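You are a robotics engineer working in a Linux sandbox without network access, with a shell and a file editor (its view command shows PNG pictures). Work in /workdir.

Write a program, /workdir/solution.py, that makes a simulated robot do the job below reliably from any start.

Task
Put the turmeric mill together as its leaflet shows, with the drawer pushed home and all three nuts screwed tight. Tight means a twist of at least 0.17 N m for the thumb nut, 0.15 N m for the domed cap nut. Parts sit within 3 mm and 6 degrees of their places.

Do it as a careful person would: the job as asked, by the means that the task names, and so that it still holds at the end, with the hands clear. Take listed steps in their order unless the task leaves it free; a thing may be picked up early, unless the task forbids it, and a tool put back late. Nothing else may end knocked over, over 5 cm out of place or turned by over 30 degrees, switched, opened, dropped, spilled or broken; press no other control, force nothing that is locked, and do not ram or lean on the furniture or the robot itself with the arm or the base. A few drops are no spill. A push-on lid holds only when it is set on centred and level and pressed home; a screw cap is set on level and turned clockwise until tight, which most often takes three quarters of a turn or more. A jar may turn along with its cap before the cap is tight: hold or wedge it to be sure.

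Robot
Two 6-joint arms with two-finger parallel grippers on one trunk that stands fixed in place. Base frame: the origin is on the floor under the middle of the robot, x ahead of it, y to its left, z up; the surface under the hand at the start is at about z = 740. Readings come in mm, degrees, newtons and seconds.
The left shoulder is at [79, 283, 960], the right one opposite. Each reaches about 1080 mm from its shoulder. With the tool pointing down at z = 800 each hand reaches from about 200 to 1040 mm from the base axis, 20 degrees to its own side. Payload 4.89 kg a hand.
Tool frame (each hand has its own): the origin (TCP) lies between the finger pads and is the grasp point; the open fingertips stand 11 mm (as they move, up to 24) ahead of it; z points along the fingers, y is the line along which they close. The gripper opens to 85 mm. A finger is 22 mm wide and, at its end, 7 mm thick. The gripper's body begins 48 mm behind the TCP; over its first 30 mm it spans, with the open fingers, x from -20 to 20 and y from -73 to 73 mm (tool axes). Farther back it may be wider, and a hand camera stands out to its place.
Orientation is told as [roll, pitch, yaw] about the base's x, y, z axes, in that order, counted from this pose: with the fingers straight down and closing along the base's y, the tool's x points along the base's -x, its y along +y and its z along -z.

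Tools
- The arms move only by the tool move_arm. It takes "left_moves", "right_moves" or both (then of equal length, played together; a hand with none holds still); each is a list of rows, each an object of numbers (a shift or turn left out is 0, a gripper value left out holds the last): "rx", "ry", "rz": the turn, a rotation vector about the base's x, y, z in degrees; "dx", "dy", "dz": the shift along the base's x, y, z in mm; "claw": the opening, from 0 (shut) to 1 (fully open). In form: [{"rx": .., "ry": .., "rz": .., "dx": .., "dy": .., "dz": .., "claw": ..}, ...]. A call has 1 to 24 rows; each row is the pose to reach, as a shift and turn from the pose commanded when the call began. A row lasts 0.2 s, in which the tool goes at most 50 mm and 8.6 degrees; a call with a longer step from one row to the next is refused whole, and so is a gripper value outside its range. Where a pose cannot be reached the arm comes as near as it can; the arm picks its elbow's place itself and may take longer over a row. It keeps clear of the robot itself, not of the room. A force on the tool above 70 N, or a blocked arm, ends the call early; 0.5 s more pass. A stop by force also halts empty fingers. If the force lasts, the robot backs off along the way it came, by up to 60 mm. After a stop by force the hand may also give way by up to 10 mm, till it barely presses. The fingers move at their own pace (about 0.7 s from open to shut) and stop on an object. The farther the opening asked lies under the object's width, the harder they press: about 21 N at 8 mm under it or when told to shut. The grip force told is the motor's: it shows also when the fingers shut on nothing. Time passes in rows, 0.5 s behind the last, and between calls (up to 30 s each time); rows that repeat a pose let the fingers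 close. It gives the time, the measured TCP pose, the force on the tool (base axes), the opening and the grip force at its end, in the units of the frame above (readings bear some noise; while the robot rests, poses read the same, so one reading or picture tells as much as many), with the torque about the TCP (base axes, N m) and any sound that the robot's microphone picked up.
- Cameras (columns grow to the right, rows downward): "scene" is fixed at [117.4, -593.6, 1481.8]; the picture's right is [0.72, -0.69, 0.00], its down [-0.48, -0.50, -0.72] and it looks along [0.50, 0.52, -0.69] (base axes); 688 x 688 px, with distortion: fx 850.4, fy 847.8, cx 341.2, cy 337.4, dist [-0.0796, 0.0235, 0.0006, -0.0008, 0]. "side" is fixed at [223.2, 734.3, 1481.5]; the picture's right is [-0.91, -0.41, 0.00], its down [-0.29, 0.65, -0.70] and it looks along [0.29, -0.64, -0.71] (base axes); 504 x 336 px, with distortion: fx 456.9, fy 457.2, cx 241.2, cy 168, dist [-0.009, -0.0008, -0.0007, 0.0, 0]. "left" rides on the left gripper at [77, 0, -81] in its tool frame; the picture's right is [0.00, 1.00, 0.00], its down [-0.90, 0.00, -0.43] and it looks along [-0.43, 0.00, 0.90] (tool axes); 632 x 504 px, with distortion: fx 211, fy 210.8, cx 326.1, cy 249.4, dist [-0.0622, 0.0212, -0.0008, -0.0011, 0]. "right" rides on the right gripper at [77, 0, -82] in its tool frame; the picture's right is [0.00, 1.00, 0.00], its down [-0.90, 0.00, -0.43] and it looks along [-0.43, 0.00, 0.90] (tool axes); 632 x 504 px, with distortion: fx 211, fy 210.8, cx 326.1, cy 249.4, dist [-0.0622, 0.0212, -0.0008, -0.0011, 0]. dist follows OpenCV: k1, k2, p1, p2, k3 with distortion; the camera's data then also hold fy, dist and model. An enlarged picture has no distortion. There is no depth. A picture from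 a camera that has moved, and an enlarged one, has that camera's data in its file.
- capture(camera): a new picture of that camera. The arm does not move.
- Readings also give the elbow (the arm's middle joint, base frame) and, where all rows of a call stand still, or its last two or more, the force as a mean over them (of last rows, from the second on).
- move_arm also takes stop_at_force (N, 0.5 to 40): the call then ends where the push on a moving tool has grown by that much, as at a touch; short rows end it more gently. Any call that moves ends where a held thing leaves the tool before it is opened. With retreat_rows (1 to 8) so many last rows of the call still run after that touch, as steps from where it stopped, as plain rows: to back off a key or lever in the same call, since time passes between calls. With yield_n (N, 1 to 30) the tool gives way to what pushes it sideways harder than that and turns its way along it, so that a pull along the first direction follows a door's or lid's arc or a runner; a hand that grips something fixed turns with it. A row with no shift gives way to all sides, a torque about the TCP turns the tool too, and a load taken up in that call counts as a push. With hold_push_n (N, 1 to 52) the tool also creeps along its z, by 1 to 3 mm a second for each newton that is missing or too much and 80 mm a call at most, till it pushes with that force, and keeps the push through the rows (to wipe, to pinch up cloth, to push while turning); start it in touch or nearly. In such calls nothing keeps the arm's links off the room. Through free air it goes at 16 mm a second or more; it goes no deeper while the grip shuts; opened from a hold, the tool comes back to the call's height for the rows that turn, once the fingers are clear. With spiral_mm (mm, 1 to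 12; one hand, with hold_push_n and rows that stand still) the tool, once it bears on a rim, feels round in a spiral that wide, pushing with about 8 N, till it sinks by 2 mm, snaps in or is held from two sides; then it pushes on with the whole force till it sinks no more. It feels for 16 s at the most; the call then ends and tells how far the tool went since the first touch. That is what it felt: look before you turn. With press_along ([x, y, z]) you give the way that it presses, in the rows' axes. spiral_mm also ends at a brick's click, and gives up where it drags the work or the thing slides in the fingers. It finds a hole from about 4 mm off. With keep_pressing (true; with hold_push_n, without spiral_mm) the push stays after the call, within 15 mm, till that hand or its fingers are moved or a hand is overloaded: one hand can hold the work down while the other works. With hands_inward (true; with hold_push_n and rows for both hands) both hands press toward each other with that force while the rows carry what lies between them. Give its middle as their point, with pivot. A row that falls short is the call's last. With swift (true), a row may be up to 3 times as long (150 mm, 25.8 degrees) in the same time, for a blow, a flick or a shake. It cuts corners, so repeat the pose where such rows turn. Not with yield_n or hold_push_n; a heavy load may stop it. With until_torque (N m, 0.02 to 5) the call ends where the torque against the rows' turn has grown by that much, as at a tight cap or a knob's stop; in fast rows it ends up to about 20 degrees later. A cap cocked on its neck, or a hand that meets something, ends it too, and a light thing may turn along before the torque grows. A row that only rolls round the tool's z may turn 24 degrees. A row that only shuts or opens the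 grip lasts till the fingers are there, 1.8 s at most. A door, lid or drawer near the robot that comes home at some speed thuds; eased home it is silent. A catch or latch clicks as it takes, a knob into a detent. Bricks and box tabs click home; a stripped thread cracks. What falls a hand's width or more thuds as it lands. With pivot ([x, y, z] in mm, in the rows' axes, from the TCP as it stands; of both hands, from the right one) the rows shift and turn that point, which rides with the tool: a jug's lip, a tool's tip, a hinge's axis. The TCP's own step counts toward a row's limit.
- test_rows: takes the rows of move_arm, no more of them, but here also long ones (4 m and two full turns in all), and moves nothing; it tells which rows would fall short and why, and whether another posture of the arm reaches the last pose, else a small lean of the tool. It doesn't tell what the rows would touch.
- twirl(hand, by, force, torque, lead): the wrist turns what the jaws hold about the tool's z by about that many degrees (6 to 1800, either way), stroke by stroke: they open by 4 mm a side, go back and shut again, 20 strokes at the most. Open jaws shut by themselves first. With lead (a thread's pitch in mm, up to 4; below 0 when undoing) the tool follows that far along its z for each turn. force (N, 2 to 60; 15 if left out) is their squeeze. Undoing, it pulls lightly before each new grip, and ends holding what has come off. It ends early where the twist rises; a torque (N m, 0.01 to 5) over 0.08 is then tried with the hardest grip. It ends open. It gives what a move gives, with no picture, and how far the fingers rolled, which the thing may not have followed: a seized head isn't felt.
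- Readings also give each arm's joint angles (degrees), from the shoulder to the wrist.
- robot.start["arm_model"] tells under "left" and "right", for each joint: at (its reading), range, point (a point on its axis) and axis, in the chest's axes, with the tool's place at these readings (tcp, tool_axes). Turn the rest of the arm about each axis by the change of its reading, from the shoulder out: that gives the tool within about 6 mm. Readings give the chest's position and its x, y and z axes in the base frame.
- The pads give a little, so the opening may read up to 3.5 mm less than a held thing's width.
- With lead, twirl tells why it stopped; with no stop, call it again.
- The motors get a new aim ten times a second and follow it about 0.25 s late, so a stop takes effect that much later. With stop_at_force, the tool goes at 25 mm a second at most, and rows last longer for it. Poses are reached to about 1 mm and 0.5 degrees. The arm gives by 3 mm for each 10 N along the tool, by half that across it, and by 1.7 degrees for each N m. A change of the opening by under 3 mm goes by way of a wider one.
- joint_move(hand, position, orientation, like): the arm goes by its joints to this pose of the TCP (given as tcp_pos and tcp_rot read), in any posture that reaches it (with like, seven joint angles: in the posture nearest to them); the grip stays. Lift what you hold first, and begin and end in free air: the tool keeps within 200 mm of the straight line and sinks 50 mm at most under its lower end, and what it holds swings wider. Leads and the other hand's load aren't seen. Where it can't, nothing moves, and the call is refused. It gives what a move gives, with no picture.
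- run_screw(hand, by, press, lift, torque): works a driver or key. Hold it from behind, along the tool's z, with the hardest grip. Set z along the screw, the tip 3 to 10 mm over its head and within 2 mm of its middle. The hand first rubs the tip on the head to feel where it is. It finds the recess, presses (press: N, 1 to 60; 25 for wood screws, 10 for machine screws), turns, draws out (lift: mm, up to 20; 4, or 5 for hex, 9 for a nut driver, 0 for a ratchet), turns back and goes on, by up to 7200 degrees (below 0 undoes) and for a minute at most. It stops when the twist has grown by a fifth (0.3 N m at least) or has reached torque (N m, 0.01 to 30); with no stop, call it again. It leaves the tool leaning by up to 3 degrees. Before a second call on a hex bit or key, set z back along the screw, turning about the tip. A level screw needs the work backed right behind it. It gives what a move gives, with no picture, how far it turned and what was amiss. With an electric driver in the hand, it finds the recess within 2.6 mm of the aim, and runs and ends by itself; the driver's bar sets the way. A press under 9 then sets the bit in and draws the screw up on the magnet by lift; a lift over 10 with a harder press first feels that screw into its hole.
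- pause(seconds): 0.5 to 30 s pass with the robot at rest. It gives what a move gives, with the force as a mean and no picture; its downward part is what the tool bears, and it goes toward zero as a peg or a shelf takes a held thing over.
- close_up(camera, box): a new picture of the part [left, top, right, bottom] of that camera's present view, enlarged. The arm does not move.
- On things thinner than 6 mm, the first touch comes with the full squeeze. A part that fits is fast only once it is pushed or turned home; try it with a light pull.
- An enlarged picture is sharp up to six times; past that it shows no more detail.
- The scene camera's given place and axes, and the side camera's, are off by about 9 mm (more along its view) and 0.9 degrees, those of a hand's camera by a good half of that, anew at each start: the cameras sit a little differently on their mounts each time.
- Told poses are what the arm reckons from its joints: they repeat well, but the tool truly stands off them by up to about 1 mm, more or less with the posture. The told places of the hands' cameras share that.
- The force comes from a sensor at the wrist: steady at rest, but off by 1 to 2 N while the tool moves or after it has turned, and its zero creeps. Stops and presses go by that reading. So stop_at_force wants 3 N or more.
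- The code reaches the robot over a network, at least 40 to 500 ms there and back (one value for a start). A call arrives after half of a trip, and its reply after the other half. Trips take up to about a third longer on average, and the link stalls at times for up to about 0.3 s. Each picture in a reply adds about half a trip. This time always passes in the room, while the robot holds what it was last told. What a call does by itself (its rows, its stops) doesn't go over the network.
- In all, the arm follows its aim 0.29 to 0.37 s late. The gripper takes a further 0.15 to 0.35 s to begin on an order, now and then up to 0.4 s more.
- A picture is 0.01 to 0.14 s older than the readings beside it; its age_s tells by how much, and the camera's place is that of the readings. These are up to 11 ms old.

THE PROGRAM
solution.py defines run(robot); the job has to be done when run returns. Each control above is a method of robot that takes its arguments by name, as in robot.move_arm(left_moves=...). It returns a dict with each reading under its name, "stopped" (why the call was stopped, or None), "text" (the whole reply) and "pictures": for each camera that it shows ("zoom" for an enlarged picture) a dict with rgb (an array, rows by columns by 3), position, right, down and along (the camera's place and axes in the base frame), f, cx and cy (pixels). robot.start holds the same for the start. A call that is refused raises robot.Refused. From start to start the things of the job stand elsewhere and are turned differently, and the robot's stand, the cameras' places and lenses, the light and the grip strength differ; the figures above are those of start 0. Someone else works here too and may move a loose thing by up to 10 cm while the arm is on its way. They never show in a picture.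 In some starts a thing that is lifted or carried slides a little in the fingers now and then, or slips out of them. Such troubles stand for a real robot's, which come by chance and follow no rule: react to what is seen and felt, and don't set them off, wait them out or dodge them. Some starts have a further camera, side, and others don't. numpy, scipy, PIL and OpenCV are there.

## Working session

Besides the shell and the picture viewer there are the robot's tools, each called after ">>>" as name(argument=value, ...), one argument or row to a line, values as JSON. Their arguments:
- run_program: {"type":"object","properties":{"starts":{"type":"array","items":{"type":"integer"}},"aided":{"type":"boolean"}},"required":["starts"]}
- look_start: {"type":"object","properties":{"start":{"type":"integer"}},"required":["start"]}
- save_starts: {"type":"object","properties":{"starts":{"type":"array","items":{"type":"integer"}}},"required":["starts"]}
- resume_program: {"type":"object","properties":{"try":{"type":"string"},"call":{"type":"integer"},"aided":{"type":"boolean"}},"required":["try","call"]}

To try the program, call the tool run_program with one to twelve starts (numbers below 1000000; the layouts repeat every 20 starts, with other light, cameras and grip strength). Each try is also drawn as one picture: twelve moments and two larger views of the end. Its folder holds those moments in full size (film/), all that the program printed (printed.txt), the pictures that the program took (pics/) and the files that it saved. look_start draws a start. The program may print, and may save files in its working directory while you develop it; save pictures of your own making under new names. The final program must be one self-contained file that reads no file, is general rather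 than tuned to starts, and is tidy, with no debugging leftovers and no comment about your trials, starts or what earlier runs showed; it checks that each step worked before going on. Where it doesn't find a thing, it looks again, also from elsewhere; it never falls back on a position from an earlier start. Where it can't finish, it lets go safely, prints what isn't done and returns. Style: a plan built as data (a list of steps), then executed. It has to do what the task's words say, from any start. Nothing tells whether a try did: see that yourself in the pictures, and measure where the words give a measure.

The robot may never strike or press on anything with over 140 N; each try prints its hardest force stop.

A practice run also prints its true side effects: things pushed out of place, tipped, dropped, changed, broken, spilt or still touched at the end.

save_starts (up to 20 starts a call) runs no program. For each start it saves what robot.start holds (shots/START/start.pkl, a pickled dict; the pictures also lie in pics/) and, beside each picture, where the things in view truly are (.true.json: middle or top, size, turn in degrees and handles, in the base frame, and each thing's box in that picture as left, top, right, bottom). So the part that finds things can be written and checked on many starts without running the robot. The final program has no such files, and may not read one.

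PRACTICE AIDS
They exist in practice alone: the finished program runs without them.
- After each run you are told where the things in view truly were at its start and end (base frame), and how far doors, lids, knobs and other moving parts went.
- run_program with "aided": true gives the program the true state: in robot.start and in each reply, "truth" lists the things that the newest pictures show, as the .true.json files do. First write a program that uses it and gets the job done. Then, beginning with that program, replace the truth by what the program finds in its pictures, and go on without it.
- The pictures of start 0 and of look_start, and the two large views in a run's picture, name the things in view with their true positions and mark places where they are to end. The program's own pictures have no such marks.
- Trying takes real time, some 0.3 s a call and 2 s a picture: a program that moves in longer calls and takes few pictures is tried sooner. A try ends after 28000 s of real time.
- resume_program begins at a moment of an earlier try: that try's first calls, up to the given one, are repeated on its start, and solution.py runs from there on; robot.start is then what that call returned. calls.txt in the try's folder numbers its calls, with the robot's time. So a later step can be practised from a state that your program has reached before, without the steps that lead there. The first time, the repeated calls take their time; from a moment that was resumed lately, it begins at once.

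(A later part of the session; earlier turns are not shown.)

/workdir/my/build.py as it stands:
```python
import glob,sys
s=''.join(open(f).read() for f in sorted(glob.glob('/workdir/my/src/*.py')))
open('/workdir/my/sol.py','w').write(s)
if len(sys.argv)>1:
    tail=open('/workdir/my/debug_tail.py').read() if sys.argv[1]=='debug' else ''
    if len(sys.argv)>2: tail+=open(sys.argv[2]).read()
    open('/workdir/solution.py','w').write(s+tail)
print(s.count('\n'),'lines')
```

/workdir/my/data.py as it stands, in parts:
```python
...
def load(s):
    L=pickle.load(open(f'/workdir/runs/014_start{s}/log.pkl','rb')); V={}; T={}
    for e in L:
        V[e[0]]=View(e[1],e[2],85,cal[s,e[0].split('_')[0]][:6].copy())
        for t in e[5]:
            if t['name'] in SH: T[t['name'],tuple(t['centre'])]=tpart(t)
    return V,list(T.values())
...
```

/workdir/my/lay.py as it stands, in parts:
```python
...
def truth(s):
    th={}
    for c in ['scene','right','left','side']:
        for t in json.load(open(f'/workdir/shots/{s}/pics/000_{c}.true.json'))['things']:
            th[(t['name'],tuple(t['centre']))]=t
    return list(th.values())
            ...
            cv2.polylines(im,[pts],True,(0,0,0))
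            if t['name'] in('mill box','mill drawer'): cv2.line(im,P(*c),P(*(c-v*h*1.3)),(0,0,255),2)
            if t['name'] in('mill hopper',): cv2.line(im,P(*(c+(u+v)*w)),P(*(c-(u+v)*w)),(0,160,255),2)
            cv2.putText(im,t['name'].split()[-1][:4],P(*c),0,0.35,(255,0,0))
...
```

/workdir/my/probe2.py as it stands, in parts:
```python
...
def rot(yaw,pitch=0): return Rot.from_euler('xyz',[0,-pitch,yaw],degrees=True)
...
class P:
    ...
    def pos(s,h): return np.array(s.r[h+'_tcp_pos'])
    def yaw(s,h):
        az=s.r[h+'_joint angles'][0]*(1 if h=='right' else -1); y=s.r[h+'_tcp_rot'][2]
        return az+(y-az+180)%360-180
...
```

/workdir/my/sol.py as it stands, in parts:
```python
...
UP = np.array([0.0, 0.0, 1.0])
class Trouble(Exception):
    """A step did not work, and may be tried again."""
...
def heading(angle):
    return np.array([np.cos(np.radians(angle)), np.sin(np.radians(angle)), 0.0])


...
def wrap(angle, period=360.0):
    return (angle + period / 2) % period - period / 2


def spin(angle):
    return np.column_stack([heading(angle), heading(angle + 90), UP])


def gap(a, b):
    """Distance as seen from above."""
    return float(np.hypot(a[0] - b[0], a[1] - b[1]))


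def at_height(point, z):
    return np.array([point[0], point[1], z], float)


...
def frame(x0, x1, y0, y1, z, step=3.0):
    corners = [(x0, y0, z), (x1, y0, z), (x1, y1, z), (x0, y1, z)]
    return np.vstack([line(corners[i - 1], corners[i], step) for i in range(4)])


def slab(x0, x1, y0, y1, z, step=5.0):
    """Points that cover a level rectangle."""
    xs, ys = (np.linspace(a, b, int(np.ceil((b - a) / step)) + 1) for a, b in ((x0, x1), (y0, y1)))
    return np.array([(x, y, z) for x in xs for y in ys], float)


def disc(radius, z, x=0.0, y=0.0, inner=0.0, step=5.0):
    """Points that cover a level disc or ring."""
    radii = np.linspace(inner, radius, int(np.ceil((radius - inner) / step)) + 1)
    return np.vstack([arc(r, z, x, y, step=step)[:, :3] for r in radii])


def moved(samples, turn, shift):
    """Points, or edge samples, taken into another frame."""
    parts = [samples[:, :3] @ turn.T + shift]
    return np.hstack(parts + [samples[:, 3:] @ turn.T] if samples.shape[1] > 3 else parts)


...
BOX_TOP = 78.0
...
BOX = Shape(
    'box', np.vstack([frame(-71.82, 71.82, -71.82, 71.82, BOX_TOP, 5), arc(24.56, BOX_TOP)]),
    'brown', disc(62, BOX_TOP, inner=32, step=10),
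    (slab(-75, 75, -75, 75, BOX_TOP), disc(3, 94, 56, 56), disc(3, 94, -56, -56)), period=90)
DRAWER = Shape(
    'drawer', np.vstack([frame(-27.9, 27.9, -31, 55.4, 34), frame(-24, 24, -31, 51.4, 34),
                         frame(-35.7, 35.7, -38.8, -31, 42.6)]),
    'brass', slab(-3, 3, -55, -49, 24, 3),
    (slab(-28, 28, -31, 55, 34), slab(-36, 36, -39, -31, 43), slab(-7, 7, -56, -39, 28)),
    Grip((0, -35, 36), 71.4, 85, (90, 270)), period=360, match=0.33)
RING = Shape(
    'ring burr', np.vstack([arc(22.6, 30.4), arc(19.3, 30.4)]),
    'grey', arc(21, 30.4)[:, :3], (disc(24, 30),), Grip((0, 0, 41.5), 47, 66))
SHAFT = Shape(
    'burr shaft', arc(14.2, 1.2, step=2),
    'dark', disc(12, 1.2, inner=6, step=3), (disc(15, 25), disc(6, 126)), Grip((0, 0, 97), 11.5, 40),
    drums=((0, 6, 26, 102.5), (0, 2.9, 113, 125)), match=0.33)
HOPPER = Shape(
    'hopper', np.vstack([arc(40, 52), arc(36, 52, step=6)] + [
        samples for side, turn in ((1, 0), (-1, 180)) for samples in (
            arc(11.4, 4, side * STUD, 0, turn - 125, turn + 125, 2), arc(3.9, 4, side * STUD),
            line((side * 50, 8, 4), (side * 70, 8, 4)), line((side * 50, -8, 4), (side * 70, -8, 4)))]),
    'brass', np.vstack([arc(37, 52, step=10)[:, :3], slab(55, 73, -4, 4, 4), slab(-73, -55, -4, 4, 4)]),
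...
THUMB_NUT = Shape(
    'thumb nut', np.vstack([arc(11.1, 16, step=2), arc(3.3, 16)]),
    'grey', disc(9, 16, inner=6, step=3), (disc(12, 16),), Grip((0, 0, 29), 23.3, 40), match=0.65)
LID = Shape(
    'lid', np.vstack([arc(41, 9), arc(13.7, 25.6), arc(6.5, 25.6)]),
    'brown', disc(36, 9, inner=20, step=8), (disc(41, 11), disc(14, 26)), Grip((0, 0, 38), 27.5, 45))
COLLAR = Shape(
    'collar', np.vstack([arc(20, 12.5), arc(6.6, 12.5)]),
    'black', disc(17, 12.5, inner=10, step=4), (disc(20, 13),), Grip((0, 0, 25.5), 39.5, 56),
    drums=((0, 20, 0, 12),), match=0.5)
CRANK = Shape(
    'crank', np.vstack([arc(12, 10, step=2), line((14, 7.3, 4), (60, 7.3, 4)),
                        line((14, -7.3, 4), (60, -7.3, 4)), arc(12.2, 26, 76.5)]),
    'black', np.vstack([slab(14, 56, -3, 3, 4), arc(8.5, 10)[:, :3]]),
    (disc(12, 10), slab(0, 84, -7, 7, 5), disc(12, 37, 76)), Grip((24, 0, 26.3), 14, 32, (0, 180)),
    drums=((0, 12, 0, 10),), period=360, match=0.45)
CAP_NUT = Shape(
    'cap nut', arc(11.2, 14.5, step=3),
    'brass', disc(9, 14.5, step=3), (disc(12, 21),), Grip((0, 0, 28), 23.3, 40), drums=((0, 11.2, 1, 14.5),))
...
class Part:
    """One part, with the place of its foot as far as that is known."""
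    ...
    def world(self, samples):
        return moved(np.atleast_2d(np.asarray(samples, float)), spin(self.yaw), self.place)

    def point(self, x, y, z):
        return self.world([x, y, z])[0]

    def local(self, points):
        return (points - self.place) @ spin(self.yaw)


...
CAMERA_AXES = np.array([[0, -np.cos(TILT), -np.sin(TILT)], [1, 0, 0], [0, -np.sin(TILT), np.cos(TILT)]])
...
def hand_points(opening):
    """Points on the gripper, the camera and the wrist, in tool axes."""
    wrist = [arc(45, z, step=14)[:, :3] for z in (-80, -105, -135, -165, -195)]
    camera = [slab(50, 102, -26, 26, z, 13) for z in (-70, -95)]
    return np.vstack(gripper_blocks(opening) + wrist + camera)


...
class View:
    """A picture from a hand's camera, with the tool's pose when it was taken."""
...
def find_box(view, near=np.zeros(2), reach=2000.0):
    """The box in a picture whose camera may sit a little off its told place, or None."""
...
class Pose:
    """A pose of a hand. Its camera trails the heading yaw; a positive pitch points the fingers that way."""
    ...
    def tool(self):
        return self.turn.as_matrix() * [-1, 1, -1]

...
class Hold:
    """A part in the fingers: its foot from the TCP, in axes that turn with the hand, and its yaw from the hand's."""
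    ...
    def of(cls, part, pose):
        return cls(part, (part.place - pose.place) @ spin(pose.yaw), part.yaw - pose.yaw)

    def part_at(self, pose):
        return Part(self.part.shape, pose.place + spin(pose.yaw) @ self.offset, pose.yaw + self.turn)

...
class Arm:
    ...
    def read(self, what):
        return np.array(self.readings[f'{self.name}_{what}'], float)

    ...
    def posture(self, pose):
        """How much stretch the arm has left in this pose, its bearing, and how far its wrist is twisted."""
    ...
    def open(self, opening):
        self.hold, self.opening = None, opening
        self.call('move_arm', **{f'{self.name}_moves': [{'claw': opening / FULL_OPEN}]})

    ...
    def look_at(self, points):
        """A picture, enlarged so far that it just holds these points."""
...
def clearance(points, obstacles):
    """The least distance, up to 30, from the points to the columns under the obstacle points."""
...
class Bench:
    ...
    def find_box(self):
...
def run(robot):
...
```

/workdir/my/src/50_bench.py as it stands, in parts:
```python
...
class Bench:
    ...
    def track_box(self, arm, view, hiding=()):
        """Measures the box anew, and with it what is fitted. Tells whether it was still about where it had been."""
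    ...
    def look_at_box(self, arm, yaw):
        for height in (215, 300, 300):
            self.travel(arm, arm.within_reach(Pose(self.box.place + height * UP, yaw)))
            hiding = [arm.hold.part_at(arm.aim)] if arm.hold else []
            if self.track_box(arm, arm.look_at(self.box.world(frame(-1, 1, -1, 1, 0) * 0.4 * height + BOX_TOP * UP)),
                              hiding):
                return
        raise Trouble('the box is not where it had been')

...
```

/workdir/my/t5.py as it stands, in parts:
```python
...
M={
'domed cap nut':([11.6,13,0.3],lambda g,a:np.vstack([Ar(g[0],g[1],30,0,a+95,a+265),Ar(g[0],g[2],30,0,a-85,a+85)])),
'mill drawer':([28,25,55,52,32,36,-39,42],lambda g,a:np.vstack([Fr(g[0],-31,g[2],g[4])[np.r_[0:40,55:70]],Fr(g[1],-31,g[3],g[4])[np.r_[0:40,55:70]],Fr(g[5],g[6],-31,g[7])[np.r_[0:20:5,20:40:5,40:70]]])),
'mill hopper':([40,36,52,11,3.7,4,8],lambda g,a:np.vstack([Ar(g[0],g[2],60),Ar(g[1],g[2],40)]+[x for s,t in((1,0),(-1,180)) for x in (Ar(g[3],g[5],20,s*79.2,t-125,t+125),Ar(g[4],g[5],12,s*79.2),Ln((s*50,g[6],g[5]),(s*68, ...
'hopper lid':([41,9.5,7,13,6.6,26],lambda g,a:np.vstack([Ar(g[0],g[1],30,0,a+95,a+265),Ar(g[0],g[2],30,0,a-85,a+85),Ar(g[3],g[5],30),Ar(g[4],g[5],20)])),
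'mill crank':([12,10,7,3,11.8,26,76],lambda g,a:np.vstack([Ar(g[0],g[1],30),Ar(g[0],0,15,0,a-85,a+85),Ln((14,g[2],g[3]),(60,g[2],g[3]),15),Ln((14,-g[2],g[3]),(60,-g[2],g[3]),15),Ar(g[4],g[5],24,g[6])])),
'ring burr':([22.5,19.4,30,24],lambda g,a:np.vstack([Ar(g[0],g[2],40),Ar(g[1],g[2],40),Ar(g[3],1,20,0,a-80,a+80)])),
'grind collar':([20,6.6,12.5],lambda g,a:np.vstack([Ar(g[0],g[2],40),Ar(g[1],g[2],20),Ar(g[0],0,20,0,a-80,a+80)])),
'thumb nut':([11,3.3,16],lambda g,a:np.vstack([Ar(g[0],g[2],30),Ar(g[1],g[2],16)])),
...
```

```bash
cd /workdir/my; ls ../runs/014_start1/pics | head -8; cat ../runs/014_start1/pics/$(ls ../runs/014_start1/pics | grep json | tail -1); echo; head -5 ../runs/014_start1/calls.txt; python3 -c "
import pickle
s=pickle.load(open('/workdir/shots/0/start.pkl','rb'))
print({k:(v if not isinstance(v,(dict,)) else list(v)) for k,v in s.items() if k!='text'})
print(s['arm_model']['left'])
"; cat probe2.py
```

```text
000_left.json
000_left.png
000_right.json
000_right.png
000_scene.json
000_scene.png
000_side.json
000_side.png
{"position": [689.7, -276.1, 985.4], "right": [-0.5715, 0.8206, -0.0018], "down": [0.7408, 0.5169, 0.4289], "along": [0.3529, 0.2438, -0.9033], "f": 537.9, "cx": 331.5, "cy": 263.4, "age_s": 0.036}
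1 2.2 s move_arm
2 2.4 s close_up
3 2.7 s close_up
4 4.4 s move_arm
5 4.6 s close_up
{'stopped': None, 'clock': 0.0, 'left_tcp_pos': [652.9, 367.8, 1036.8], 'left_tcp_rot': [0.0, 0.1, 0.0], 'left_contact_force': [0.0, 0.0, 0.0], 'left_ft_torque': [0.0, 0.0, 0.0], 'left_width': 85.3, 'left_gripper_force': 0.0, 'left_joint angles': [-8.0, 13.6, 0.0, 90.4, 103.8, 90.0, -7.9], 'left_elbow': [160.0, 427.2, 1373.1], 'right_tcp_pos': [535.2, -167.9, 1077.2], 'right_tcp_rot': [0.0, 0.0, 0.0], 'right_contact_force': [0.0, 0.0, 0.0], 'right_ft_torque': [0.0, 0.0, 0.0], 'right_width': 85.3, 'right_gripper_force': 0.1, 'right_joint angles': [13.5, 4.6, 0.0, 94.8, 99.5, 90.1, 13.6], 'right_elbow': [92.1, -405.0, 1384.1], 'chest position': [-0.2, -0.2, 960.0], 'chest axes': [[1.0, 0.0, 0.0], [0.0, 1.0, 0.0], [0.0, 0.0, 1.0]], 'pictures': ['scene', 'right', 'left', 'side'], 'arm_model': ['left', 'right']}
{'at': [-7.98, 13.55, 0.0, 90.36, 103.85, 89.99, -7.94], 'range': [[-170.0, 170.0], [-95.0, 112.0], [0.0, 0.0], [2.0, 164.0], [-66.0, 273.0], [-170.0, 170.0], [-175.0, 175.0]], 'point': [[60.0, 420.0, 0.0], [79.2, 283.3, 0.0], [79.2, 283.3, 0.0], [159.6, 426.9, 413.2], [536.4, 479.7, 318.9], [554.1, 354.0, 318.9], [653.0, 367.8, 218.8]], 'axis': [[0.0, 0.0, -1.0], [-0.1389, 0.9903, 0.0], [0.0, 0.0, 0.0], [-0.1389, 0.9903, 0.0], [0.1389, -0.9903, 0.0], [0.9903, 0.1389, -0.0011], [0.001, 0.0003, 1.0]], 'slides': [False, False, False, False, False, False, False], 'tcp': [652.8, 367.8, 76.8], 'tool_axes': [[-1.0, -0.0008, 0.001], [-0.0008, 1.0, -0.0003], [-0.001, -0.0003, -1.0]]}
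import numpy as np, cv2, pickle
from scipy.spatial.transform import Rotation as Rot
R0=np.diag([-1.,1,-1])
def tipz(w): return -32.3+np.sqrt(57.15**2-(w/2-5.5)**2)
def rot(yaw,pitch=0): return Rot.from_euler('xyz',[0,-pitch,yaw],degrees=True)
def d2(a): return np.array([np.cos(np.radians(a)),np.sin(np.radians(a)),0])
class P:
    def __init__(s,robot):
        s.robot=robot; s.r=robot.start; s.truth={}; s.log=[]; s.n=0; s.upd(robot.start); s.cmd={}; s.sync('left'); s.sync('right')
    def upd(s,r):
        if 'left_tcp_pos' in r: s.r=r
        for t in r.get('truth',[]): s.truth[t['name']]=t
        return r
    def say(s,h,tag):
        r=s.r; extra=[l for l in r['text'].split('\n') if not l.startswith(('left_','right_','clock','chest','left j','right j'))]
        print(s.n,tag,h[0],r['clock'],r[h+'_tcp_pos'],r[h+'_tcp_rot'],'F',r[h+'_contact_force'],'T',r[h+'_ft_torque'],'w',r[h+'_width'],r[h+'_gripper_force'],'STOP' if r['stopped'] else '',[e.split('; the commanded')[0] for e in extra] or '')
    def call(s,h,tag,name,**kw):
        s.n+=1; r=s.upd(getattr(s.robot,name)(**kw)); s.say(h,tag); return r
    def pos(s,h): return np.array(s.r[h+'_tcp_pos'])
    def yaw(s,h):
        az=s.r[h+'_joint angles'][0]*(1 if h=='right' else -1); y=s.r[h+'_tcp_rot'][2]
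        return az+(y-az+180)%360-180
    def sync(s,h): s.cmd[h]=[s.pos(h),Rot.from_euler('xyz',s.r[h+'_tcp_rot'],degrees=True)]
    def go(s,h,p,yaw=None,pitch=None,claw=None,step=45,tag='go',turn=7.5,**kw):
        p0,r0=s.cmd[h]; e=r0.as_euler('xyz',degrees=True); y0=s.yaw(h); y0+=(e[2]-y0+180)%360-180; t0=-e[1]
        if yaw is None: yaw=y0
        if pitch is None: pitch=t0 if abs(t0)>3 else 0
        d=np.array(p)-p0
        n=int(max(1,np.ceil(np.linalg.norm(d)/step),np.ceil(np.hypot(yaw-y0,pitch-t0)/turn)))
        if n>24:
            r=s.go(h,p0+d/2,(y0+yaw)/2,(t0+pitch)/2,claw,step,tag,turn,**kw)
            return r if r['stopped'] else s.go(h,p,yaw,pitch,claw,step,tag,turn,**kw)
        rows=[]
        for i in range(1,n+1):
            f=i/n; rv=(rot(y0+(yaw-y0)*f,t0+(pitch-t0)*f)*r0.inv()).as_rotvec(degrees=True)
            rows.append(dict(zip(['dx','dy','dz','rx','ry','rz'],map(float,np.r_[d*f,rv]))))
            if claw is not None: rows[-1]['claw']=claw
        r=s.call(h,tag,'move_arm',**{h+'_moves':rows},**kw)
        if r['stopped'] or 'hold_push_n' in kw: s.sync(h)
        else:
            s.cmd[h]=[np.array(p,float),rot(yaw,pitch)]
            if not kw: s.cmd[h][0]=s.cmd[h][0]+0.25*(s.pos(h)-p)
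        return r
    def fine(s,h,p,yaw,pitch=0,claw=None):
        s.go(h,p,yaw,pitch,claw)
    def rel(s,h,d,step=45,tag='rel',**kw): return s.go(h,s.cmd[h][0]+d,step=step,tag=tag,**kw)
    def twirl(s,h,**kw): r=s.call(h,'twirl'+str(kw),'twirl',hand=h,**kw); s.sync(h); return r
    def claw(s,h,c): return s.call(h,'claw','move_arm',**{h+'_moves':[{'claw':float(c)}]})
    def up(s,h,z): p=s.pos(h); return s.rel(h,[0,0,z-p[2]],tag='up')
    def pic(s,h,name,box=(176,130,476,370)):
        s.n+=1; r=s.upd(s.robot.close_up(camera=h,box=list(box))); z=r['pictures']['zoom']
        s.log.append((h+'_'+name,z,s.r[h+'_tcp_pos'],s.r[h+'_tcp_rot'],s.r[h+'_width'])); cv2.imwrite(name+'.png',z['rgb'][:,:,::-1]); pickle.dump(s.log,open('log.pkl','wb'))
    def tr(s,*names):
        for n in names: t=s.truth.get(n,{}); print('     TRUTH',n,t.get('centre'),t.get('yaw'),t.get('tilt'),t.get('foot_top_z'),{k:v for k,v in t.items() if k not in('name','centre','yaw','tilt','foot_top_z','size')})
    def pick(s,h,xy,ztip,w,yaw,op=None,zup=960,pitch=0):
        z=740+ztip+tipz(w)*np.cos(np.radians(pitch))
        s.go(h,[*xy,zup],yaw,pitch,claw=min(1,(op or w+16)/85)); s.fine(h,np.r_[xy,z+25],yaw,pitch); s.fine(h,np.r_[xy,z],yaw,pitch); s.claw(h,0); s.up(h,zup); return z-740
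BOX={'right':(np.array([569,-18,740.4]),-96.8),'left':(np.array([568.1,-17.2,739.7]),-96.65)}
def bx(h,x,y,z):
    c,a=BOX[h]; return c+x*d2(a)+y*d2(a+90)+[0,0,z]
```

View /workdir/my/layouts.png

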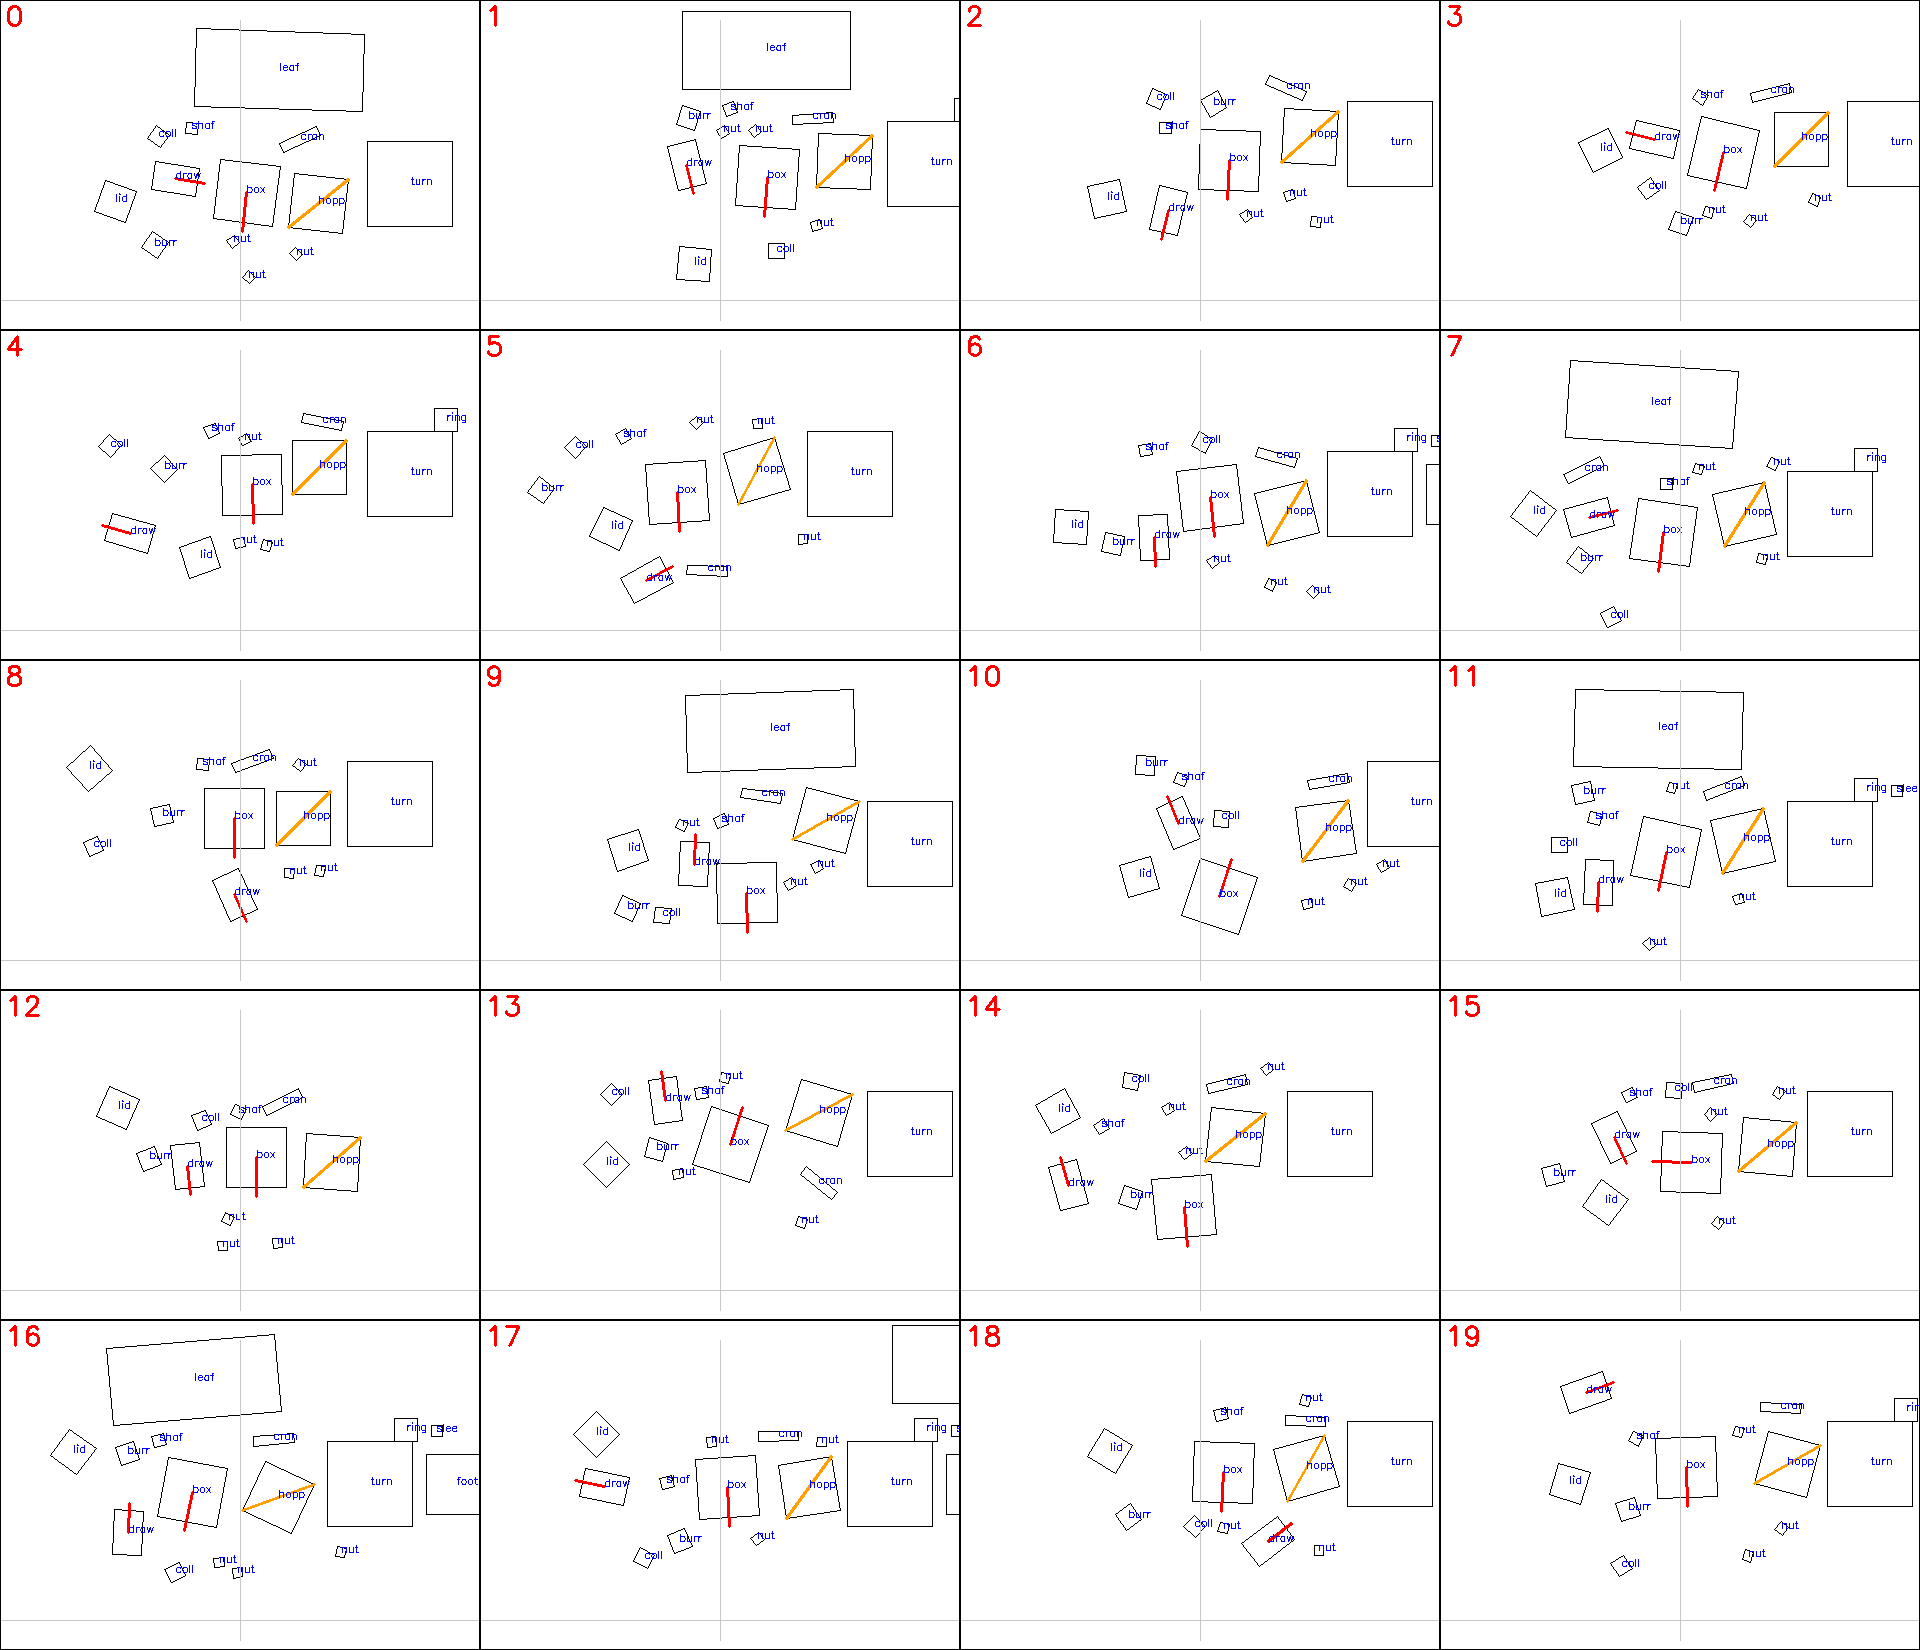

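```bash
cd /workdir/my; cat > mock.py <<'EOF'
"""kinematic mock: python3 mock.py [-v] starts..."""
import sys,pickle,time,traceback,numpy as np
import sol
from sol import *
from lay import truth
SH={'mill box':BOX,'mill drawer':DRAWER,'ring burr':RING,'burr shaft':SHAFT,'mill hopper':HOPPER,'thumb nut':THUMB_NUT,'hopper lid':LID,'grind collar':COLLAR,'mill crank':CRANK,'domed cap nut':CAP_NUT}
def tpart(t):
    sh=SH[t['name']]; p=at_height(t['centre'],t['foot_top_z'][0]); y=t['yaw']
    if sh is CRANK: p=p-38.5*heading(y)
    if sh is HOPPER: y+=45
    return Part(sh,p,y)
FLOOR={'drawer':12,'ring burr':60,'burr shaft':60,'hopper':78,'thumb nut':88,'lid':123,'collar':149,'crank':163,'cap nut':179}
class Refused(Exception): pass
V='-v' in sys.argv
class Robot:
    Refused=Refused
    def __init__(s,n):
        s.start=pickle.load(open(f'/workdir/shots/{n}/start.pkl','rb')); s.r={k:v for k,v in s.start.items() if k not in('pictures','arm_model')}
        T=truth(n); s.parts=[tpart(t) for t in T if t['name'] in SH]; s.box=[p for p in s.parts if p.shape is BOX][0]
        cl=[np.zeros((0,3))]
        for t in T:
            if t['name'] not in SH and t.get('size'):
                w,h,z=t['size']; P=slab(-w/2,w/2,-h/2,h/2,z,10)
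                if 'leaf' in t['name']: P[:,2]=np.minimum(z,10+(P[:,1]+h/2)*2.6)
                if 'turnt' in t['name']: P=disc(106,20,step=10)
                cl.append(moved(P,spin(t['yaw']),at_height(t['centre'],740)))
        s.clutter=np.vstack(cl); s.clock=0; s.n=0; s.held={'left':None,'right':None}; s.turns={}; s.worst={}; s.step=''; s.picks=0
        s.pos={h:np.array(s.r[h+'_tcp_pos']) for h in s.held}; s.rot={h:Rotation.from_euler('xyz',s.r[h+'_tcp_rot'],degrees=True) for h in s.held}; s.yaw={h:0. for h in s.held}; s.w={h:85. for h in s.held}
    def pose(s,h): return Pose(s.pos[h],s.yaw[h],-s.rot[h].as_euler('xyz',degrees=True)[1])
    def reply(s,stopped=None):
        r={'stopped':stopped,'text':'','clock':s.clock}
        for h in s.held:
            r[h+'_tcp_pos']=list(s.pos[h]); r[h+'_tcp_rot']=list(s.rot[h].as_euler('xyz',degrees=True)); r[h+'_width']=s.w[h]
            r[h+'_joint angles']=[0,0,0,0,0,0,s.yaw[h]*(1 if h=='left' else -1)]; r[h+'_ft_torque']=[0,0,0]; r[h+'_contact_force']=[0,0,0]; r[h+'_gripper_force']=21
        return r
    def floor(s,p):
        l=s.box.local(p.place)
        if p.shape is DRAWER: return 752 if abs(l[0])<5 and -100<l[1]<0 else 740
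        if max(abs(l[:2]))<70: return 740+FLOOR[p.shape.name]-s.down(p)
        return 740
    def down(s,p): return min(6,s.turns.get(p,0)/360*(1 if p.shape is THUMB_NUT else .6))
    def note(s,key,v):
        if v<s.worst.get(key,(99,))[0]: s.worst[key]=(round(v,1),s.n)
    def grip(s,h,c):
        if c>0 or s.w[h]==0:
            if c*85>s.w[h]+.5 and s.held[h]:
                p=s.held[h].part; p.place[2]=s.floor(p); s.held[h]=None
                if V: print('   release',p.shape.name,p.place.round(),round(p.yaw))
            if not s.held[h]: s.w[h]=c*85
            return
        if s.held[h]: return
        for p in s.parts:
            if p.shape.grip and np.linalg.norm(p.point(*p.shape.grip.spot)-s.pos[h])<9:
                s.w[h]=p.shape.grip.width; s.held[h]=Hold.of(p,s.pose(h)); s.picks+=s.floor(p)==740
                if V: print('   grip',h,p.shape.name,p.place.round(),'yaw',round(s.yaw[h]))
                return
            if p.shape is CRANK and np.linalg.norm(p.point(76,0,27)-s.pos[h])<20: s.w[h]=23.7; return
        s.w[h]=0
    def move_arm(s,left_moves=None,right_moves=None,stop_at_force=None,until_torque=None,**kw):
        s.n+=1; s.clock+=.8
        M={h:m for h,m in(('left',left_moves),('right',right_moves)) if m}
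        p0=dict(s.pos); r0=dict(s.rot); N=len(list(M.values())[0]); assert 1<=N<=24
        for i in range(N):
            for h,m in M.items():
                row=m[i]; d=np.array([row.get(k,0) for k in('dx','dy','dz')]); rv=np.array([row.get(k,0) for k in('rx','ry','rz')])
                if 'claw' in row: assert 0<=row['claw']<=1
                p=p0[h]+d; R=Rotation.from_rotvec(rv,degrees=True)*r0[h]; dp=np.linalg.norm(p-s.pos[h]); dr=(R*s.rot[h].inv()).as_rotvec(degrees=True)
                roll=dp<1e-6 and np.linalg.norm(dr[:2])<.3
                if dp>50 or np.linalg.norm(dr)>(24 if roll else 8.6): raise Refused(f'step {dp} {dr}')
                s.clock+=max(.2,dp/25 if stop_at_force else 0)
                old=s.yaw[h]; s.pos[h]=p; s.rot[h]=R; s.yaw[h]+=wrap(R.as_euler('xyz',degrees=True)[2]-s.yaw[h])
                if 'claw' in row: s.grip(h,row['claw'])
                A=JOB.arms[h=='right']; st,az,tw=A.posture(s.pose(h)); s.note(f'stretch',st); s.note('twist',175-abs(s.yaw[h]-az) if abs(s.pose(h).pitch)<1 else 175-abs(tw))
                H=s.held[h]; skip=[]
                if H:
                    q=H.part_at(s.pose(h)); pt=H.part; skip=[pt]
                    if pt.shape in(THUMB_NUT,CAP_NUT) and s.floor(pt)>800 and roll and until_torque:
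                        s.turns[pt]=s.turns.get(pt,0)+old-s.yaw[h]; pt.place[2]=s.floor(pt); s.held[h]=Hold.of(pt,s.pose(h))
                        if s.down(pt)>=6: return s.reply('the torque grew by the amount asked')
                    else:
                        if pt.shape is CAP_NUT and s.down(pt)>=6:
                            [c for c in s.parts if c.shape is CRANK][0].yaw+=s.yaw[h]-old
                        pt.place,pt.yaw=q.place,q.yaw
                    f=s.floor(pt)
                    if pt.place[2]<f-.01 and stop_at_force and d[2]<0:
                        s.pos[h]=s.pos[h]+UP*(f-pt.place[2]); pt.place[2]=f; return s.reply('the force on the tool changed')
                elif s.w[h]==0:
                    D=[c for c in s.parts if c.shape is DRAWER][0]; l=s.box.local(s.pos[h]); ld=s.box.local(D.place); skip=[D]
                    if l[2]<60 and abs(l[0])<10 and l[1]+67>ld[1]:
                        D.place=s.box.point(0,min(l[1]+67,-31),12)
                        if l[1]+67>-31: s.pos[h]=s.box.point(l[0],-98,l[2]); return s.reply('the force')
                po=s.pose(h); hp=moved(hand_points(round(s.w[h])),po.tool,po.place)
                for q in s.parts:
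                    if q not in skip and gap(q.place,po.place)<260 and not(q.shape.grip and gap(q.point(*q.shape.grip.spot),po.place)<5):
                        if not (q.shape is CRANK and q.place[2]>800): s.note(f'{s.step[:14]}|hand-{q.shape.name}',clearance(hp,q.world(q.shape.solid)))
                        if H and s.floor(H.part)==740 and not(H.part.shape is DRAWER and q is s.box) and not (H.part.place[2]>800 and max(abs(s.box.local(q.place)[:2]))<70 and max(abs(s.box.local(H.part.place)[:2]))<70): s.note(f'{s.step[:14]}|held-{q.shape.name}',clearance(H.part.world(H.part.shape.solid*[1,1,0]),q.world(q.shape.solid)))
                s.note(f'{s.step[:14]}|hand-clutter',clearance(hp,s.clutter)); s.note('hand-table',hp[:,2].min()-740+4)
                o='left' if h=='right' else 'right'; oo=s.pose(o)
                if np.linalg.norm(oo.place-po.place)<400: s.note(f'{s.step[:14]}|hand-hand',cKDTree(moved(hand_points(round(s.w[o])),oo.tool,oo.place)).query(hp)[0].min())
        return s.reply()
    def close_up(s,camera,box):
        s.n+=1; s.clock+=.4; assert box[2]>box[0]>=0 and box[3]>box[1]>=0 and box[2]<=632 and box[3]<=504,box
        ax=s.pose(camera).tool@CAMERA_AXES
        return {'stopped':None,'text':'','pictures':{'zoom':dict(rgb=np.zeros((504,632,3),np.uint8),f=400,cx=316,cy=252,right=ax[:,0],down=ax[:,1],along=ax[:,2])}}
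    def pause(s,seconds): s.n+=1; s.clock+=seconds; return s.reply()
def copy(p): return Part(p.shape,p.place.copy(),p.yaw,0.9)
def measure(view,guess,mask,slack=3):
    p=min([p for p in R.parts if p.shape is guess.shape],key=lambda p:gap(p.place,guess.place)); q=copy(p); q.place[2]=guess.place[2]
    q.yaw=guess.yaw+wrap(p.yaw-guess.yaw,p.shape.period) if p.shape.period else guess.yaw
    if gap(p.place,guess.place)>slack*1.4 or abs(p.place[2]-guess.place[2])>4: q=copy(guess); q.score=0.05
    return q
def find_part(views,shape,others,base,near=None,reach=None):
    for p in R.parts:
        if p.shape is shape and not any(o.shape is shape and gap(o.place,p.place)<5 for o in others): return copy(p)
sol.measure=measure; sol.find_part=find_part; sol.find_box=lambda *a:Part(BOX,R.box.place.copy(),wrap(R.box.yaw,90),.9)
sol.calibrate=lambda *a:(np.zeros(6),sol.find_box()); sol.support=lambda *a:(1,1); sol.map_clutter=lambda *a:R.clutter
sol.label_contrast=lambda v,f:1. if abs(wrap(f.yaw-R.box.yaw))<10 else 0
sol.View.unhidden=lambda *a:None
exec(open('/workdir/my/mock_extra.py').read())
_att=sol.attempt
def att(job,name,*a):
    global JOB
    JOB=job; R.step=name; c=R.clock; t=time.process_time(); ok=_att(job,name,*a)
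    if V: print(f'{name}: {R.clock-c:.0f}s cpu {time.process_time()-t:.1f} call {R.n}')
    return ok
sol.attempt=att
for n in [int(a) for a in sys.argv[1:] if a!='-v']:
    R=Robot(n); t=time.process_time(); print('==',n,end=' ')
    try: sol.run(R)
    except Exception: traceback.print_exc()
    print(f'   clock {R.clock:.0f} calls {R.n} picks {R.picks} cpu {time.process_time()-t:.0f}',{k:v for k,v in R.worst.items() if v[0]<4})
EOF
touch mock_extra.py; python3 build.py; OMP_NUM_THREADS=1 timeout 500 python3 mock.py -v 0
```

```text
1538 lines
== 0 find the box: 17s cpu 0.0 call 10
calibrate the cameras: 23s cpu 0.1 call 22
find the front of the box: 4s cpu 0.0 call 24
find the parts: 0s cpu 0.0 call 24
   grip left cap nut [446.  17. 740.] yaw -4
   release cap nut [470. 103. 740.] -54
   grip left drawer [603. 161. 740.] yaw 81
   release drawer [506.  -9. 752.] -97
slide the drawer in: 47s cpu 0.5 call 47
   clock 103 calls 52 picks 2 cpu 1 {}Traceback (most recent call last):
  File "/workdir/my/mock.py", line 129, in <module>
    try: sol.run(R)
         ~~~~~~~^^^
  File "/workdir/my/sol.py", line 1534, in run
    while done < len(PLAN) and attempt(job, *PLAN[done]):
                               ~~~~~~~^^^^^^^^^^^^^^^^^^
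  File "/workdir/my/mock.py", line 123, in att
    JOB=job; R.step=name; c=R.clock; t=time.process_time(); ok=_att(job,name,*a)
                                                               ~~~~^^^^^^^^^^^^^
  File "/workdir/my/sol.py", line 1520, in attempt
    action(job, *arguments)
    ~~~~~~^^^^^^^^^^^^^^^^^
  File "/workdir/my/sol.py", line 1314, in push_drawer
    self.look_at_box(arm, arm.aim.yaw)
    ~~~~~~~~~~~~~~~~^^^^^^^^^^^^^^^^^^
  File "/workdir/my/sol.py", line 1027, in look_at_box
    if self.track_box(arm, arm.look_at(self.box.world(frame(-1, 1, -1, 1, 0) * 0.4 * height + BOX_TOP * UP)),
                                                      ~~~~~~~~~~~~~~~~~~~~~~~~~~~~~~~~~~~~~~^~~~~~~~~~~~~~
ValueError: operands could not be broadcast together with shapes (8,6) (3,) 
```

```bash
cd /workdir/my; python3 - <<'EOF'
p='src/50_bench.py'; s=open(p).read()
old=s[s.index("            if self.track_box(arm, arm.look_at(self.box.world(frame(-1"):s.index("        raise Trouble('the box is not where it had been')")]
new="""            if self.track_box(arm, arm.look_at(self.box.world(disc(0.5 * height, BOX_TOP, step=50))), hiding):
                return
"""
open(p,'w').write(s.replace(old,new))
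EOF
python3 build.py; OMP_NUM_THREADS=1 timeout 500 python3 mock.py -v 0 2>&1 | grep -v "grip .* nut.*8[0-9][0-9]\.\]\|release .*nut.*[89][0-9][0-9]\.\]\|grip .*cap.*9[0-9][0-9]\.\]"
```

```text
1537 lines
== 0 find the box: 17s cpu 0.0 call 10
calibrate the cameras: 23s cpu 0.1 call 22
find the front of the box: 4s cpu 0.0 call 24
find the parts: 0s cpu 0.0 call 24
   grip left cap nut [446.  17. 740.] yaw -4
   release cap nut [470. 103. 740.] -54
   grip left drawer [603. 161. 740.] yaw 81
   release drawer [506.  -9. 752.] -97
slide the drawer in: 47s cpu 0.5 call 47
push the drawer home: 13s cpu 0.1 call 53
   grip left ring burr [437. 213. 740.] yaw -4
   release ring burr [568. -17. 800.] 53
set the ring burr in: 22s cpu 0.6 call 65
   grip left burr shaft [729. 121. 740.] yaw -5
   release burr shaft [568. -17. 800.] -97
stand the burr shaft in it: 23s cpu 0.6 call 78
   grip right hopper [ 541. -196.  740.] yaw -1
   release hopper [568. -17. 818.] -52
set the hopper on its studs: 32s cpu 0.2 call 93
   grip right thumb nut [357. -22. 740.] yaw -4
screw the first thumb nut tight: 113s cpu 0.8 call 158
   grip right thumb nut [ 415. -140.  740.] yaw -6
screw the second thumb nut tight: 117s cpu 0.7 call 224
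   grip left lid [547. 312. 740.] yaw 0
   release lid [568. -17. 863.] 158
put the lid on: 33s cpu 0.3 call 240
   grip left collar [708. 204. 740.] yaw -7
   release collar [568. -17. 889.] -127
put the collar on: 25s cpu 0.5 call 253
   grip left crank [ 717. -185.  740.] yaw 114
   release crank [568. -17. 903.] -90
put the crank on: 39s cpu 0.3 call 270
   grip left cap nut [470. 103. 740.] yaw -94
screw the cap nut tight: 125s cpu 0.7 call 319
point the crank as the leaflet shows: 16s cpu 0.0 call 329
take the hands clear: 3s cpu 0.0 call 330
The mill is put together.
   clock 650 calls 330 picks 11 cpu 5 {'set the ring b|hand-box': (2.9, 62), 'screw the firs|hand-hopper': (3.5, 151), 'screw the seco|hand-hopper': (3.5, 217), 'put the crank |hand-collar': (3.9, 263)}
```

```bash
cd /workdir/my; (OMP_NUM_THREADS=1 timeout 550 python3 mock.py 1 2 3 4 5 6 7 8 9 10 > o1 2>&1 &) ; OMP_NUM_THREADS=1 timeout 550 python3 mock.py 11 12 13 14 15 16 17 18 19 > o2 2>&1; sleep 15; cat o1 o2 | sed -E "s/'(set the ring b\|hand-box|screw the (firs|seco)\|hand-hopper|put the crank \|hand-collar)': \([0-9.]+, [0-9]+\),? ?//g" | cut -c1-400
```

```text
== 1 The mill is put together.
   clock 657 calls 331 picks 11 cpu 6 {}
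== 2 The mill is put together.
   clock 664 calls 331 picks 11 cpu 5 {}
== 3 The mill is put together.
   clock 683 calls 342 picks 12 cpu 6 {}
== 4 The mill is put together.
   clock 682 calls 340 picks 12 cpu 6 {}
== 5 The mill is put together.
   clock 666 calls 329 picks 11 cpu 5 {}
== 6 Could not put the crank on: the cap nut is out of reach.
Could not put the crank on: the cap nut is out of reach.
Could not put the crank on: the cap nut is out of reach.
Could not put the crank on: the cap nut is out of reach.
Not done: put the crank on; screw the cap nut tight; point the crank as the leaflet shows.
   clock 485 calls 266 picks 9 cpu 4 {}
== 7 The mill is put together.
   clock 671 calls 332 picks 11 cpu 6 {}
== 8 The mill is put together.
   clock 631 calls 319 picks 10 cpu 4 {}
== 9 The mill is put together.
   clock 648 calls 322 picks 10 cpu 6 {}
== 10 The mill is put together.
   clock 662 calls 332 picks 11 cpu 5 {}
== 11 The mill is put together.
   clock 634 calls 320 picks 10 cpu 5 {}
== 12 The mill is put together.
   clock 617 calls 313 picks 10 cpu 7 {}
== 13 The mill is put together.
   clock 673 calls 335 picks 11 cpu 5 {}
== 14 The mill is put together.
   clock 640 calls 320 picks 10 cpu 5 {}
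== 15 The mill is put together.
   clock 669 calls 333 picks 10 cpu 5 {}
== 16 Could not slide the drawer in: the drawer is out of reach.
Could not slide the drawer in: the drawer is out of reach.
Could not slide the drawer in: the drawer is out of reach.
Could not slide the drawer in: the drawer is out of reach.
Not done: slide the drawer in; push the drawer home; set the ring burr in; stand the burr shaft in it; set the hopper on its studs; screw the first thumb nut tight; screw the second thumb nut tight; put the lid on; put the collar on; put the crank on; screw the cap nut tight; point the crank as the leaflet shows.
   clock 70 calls 42 picks 1 cpu 0 {}
== 17 The mill is put together.
   clock 652 calls 325 picks 10 cpu 6 {}
== 18 The mill is put together.
   clock 665 calls 331 picks 11 cpu 5 {}
== 19 The mill is put together.
   clock 646 calls 322 picks 10 cpu 5 {}
```

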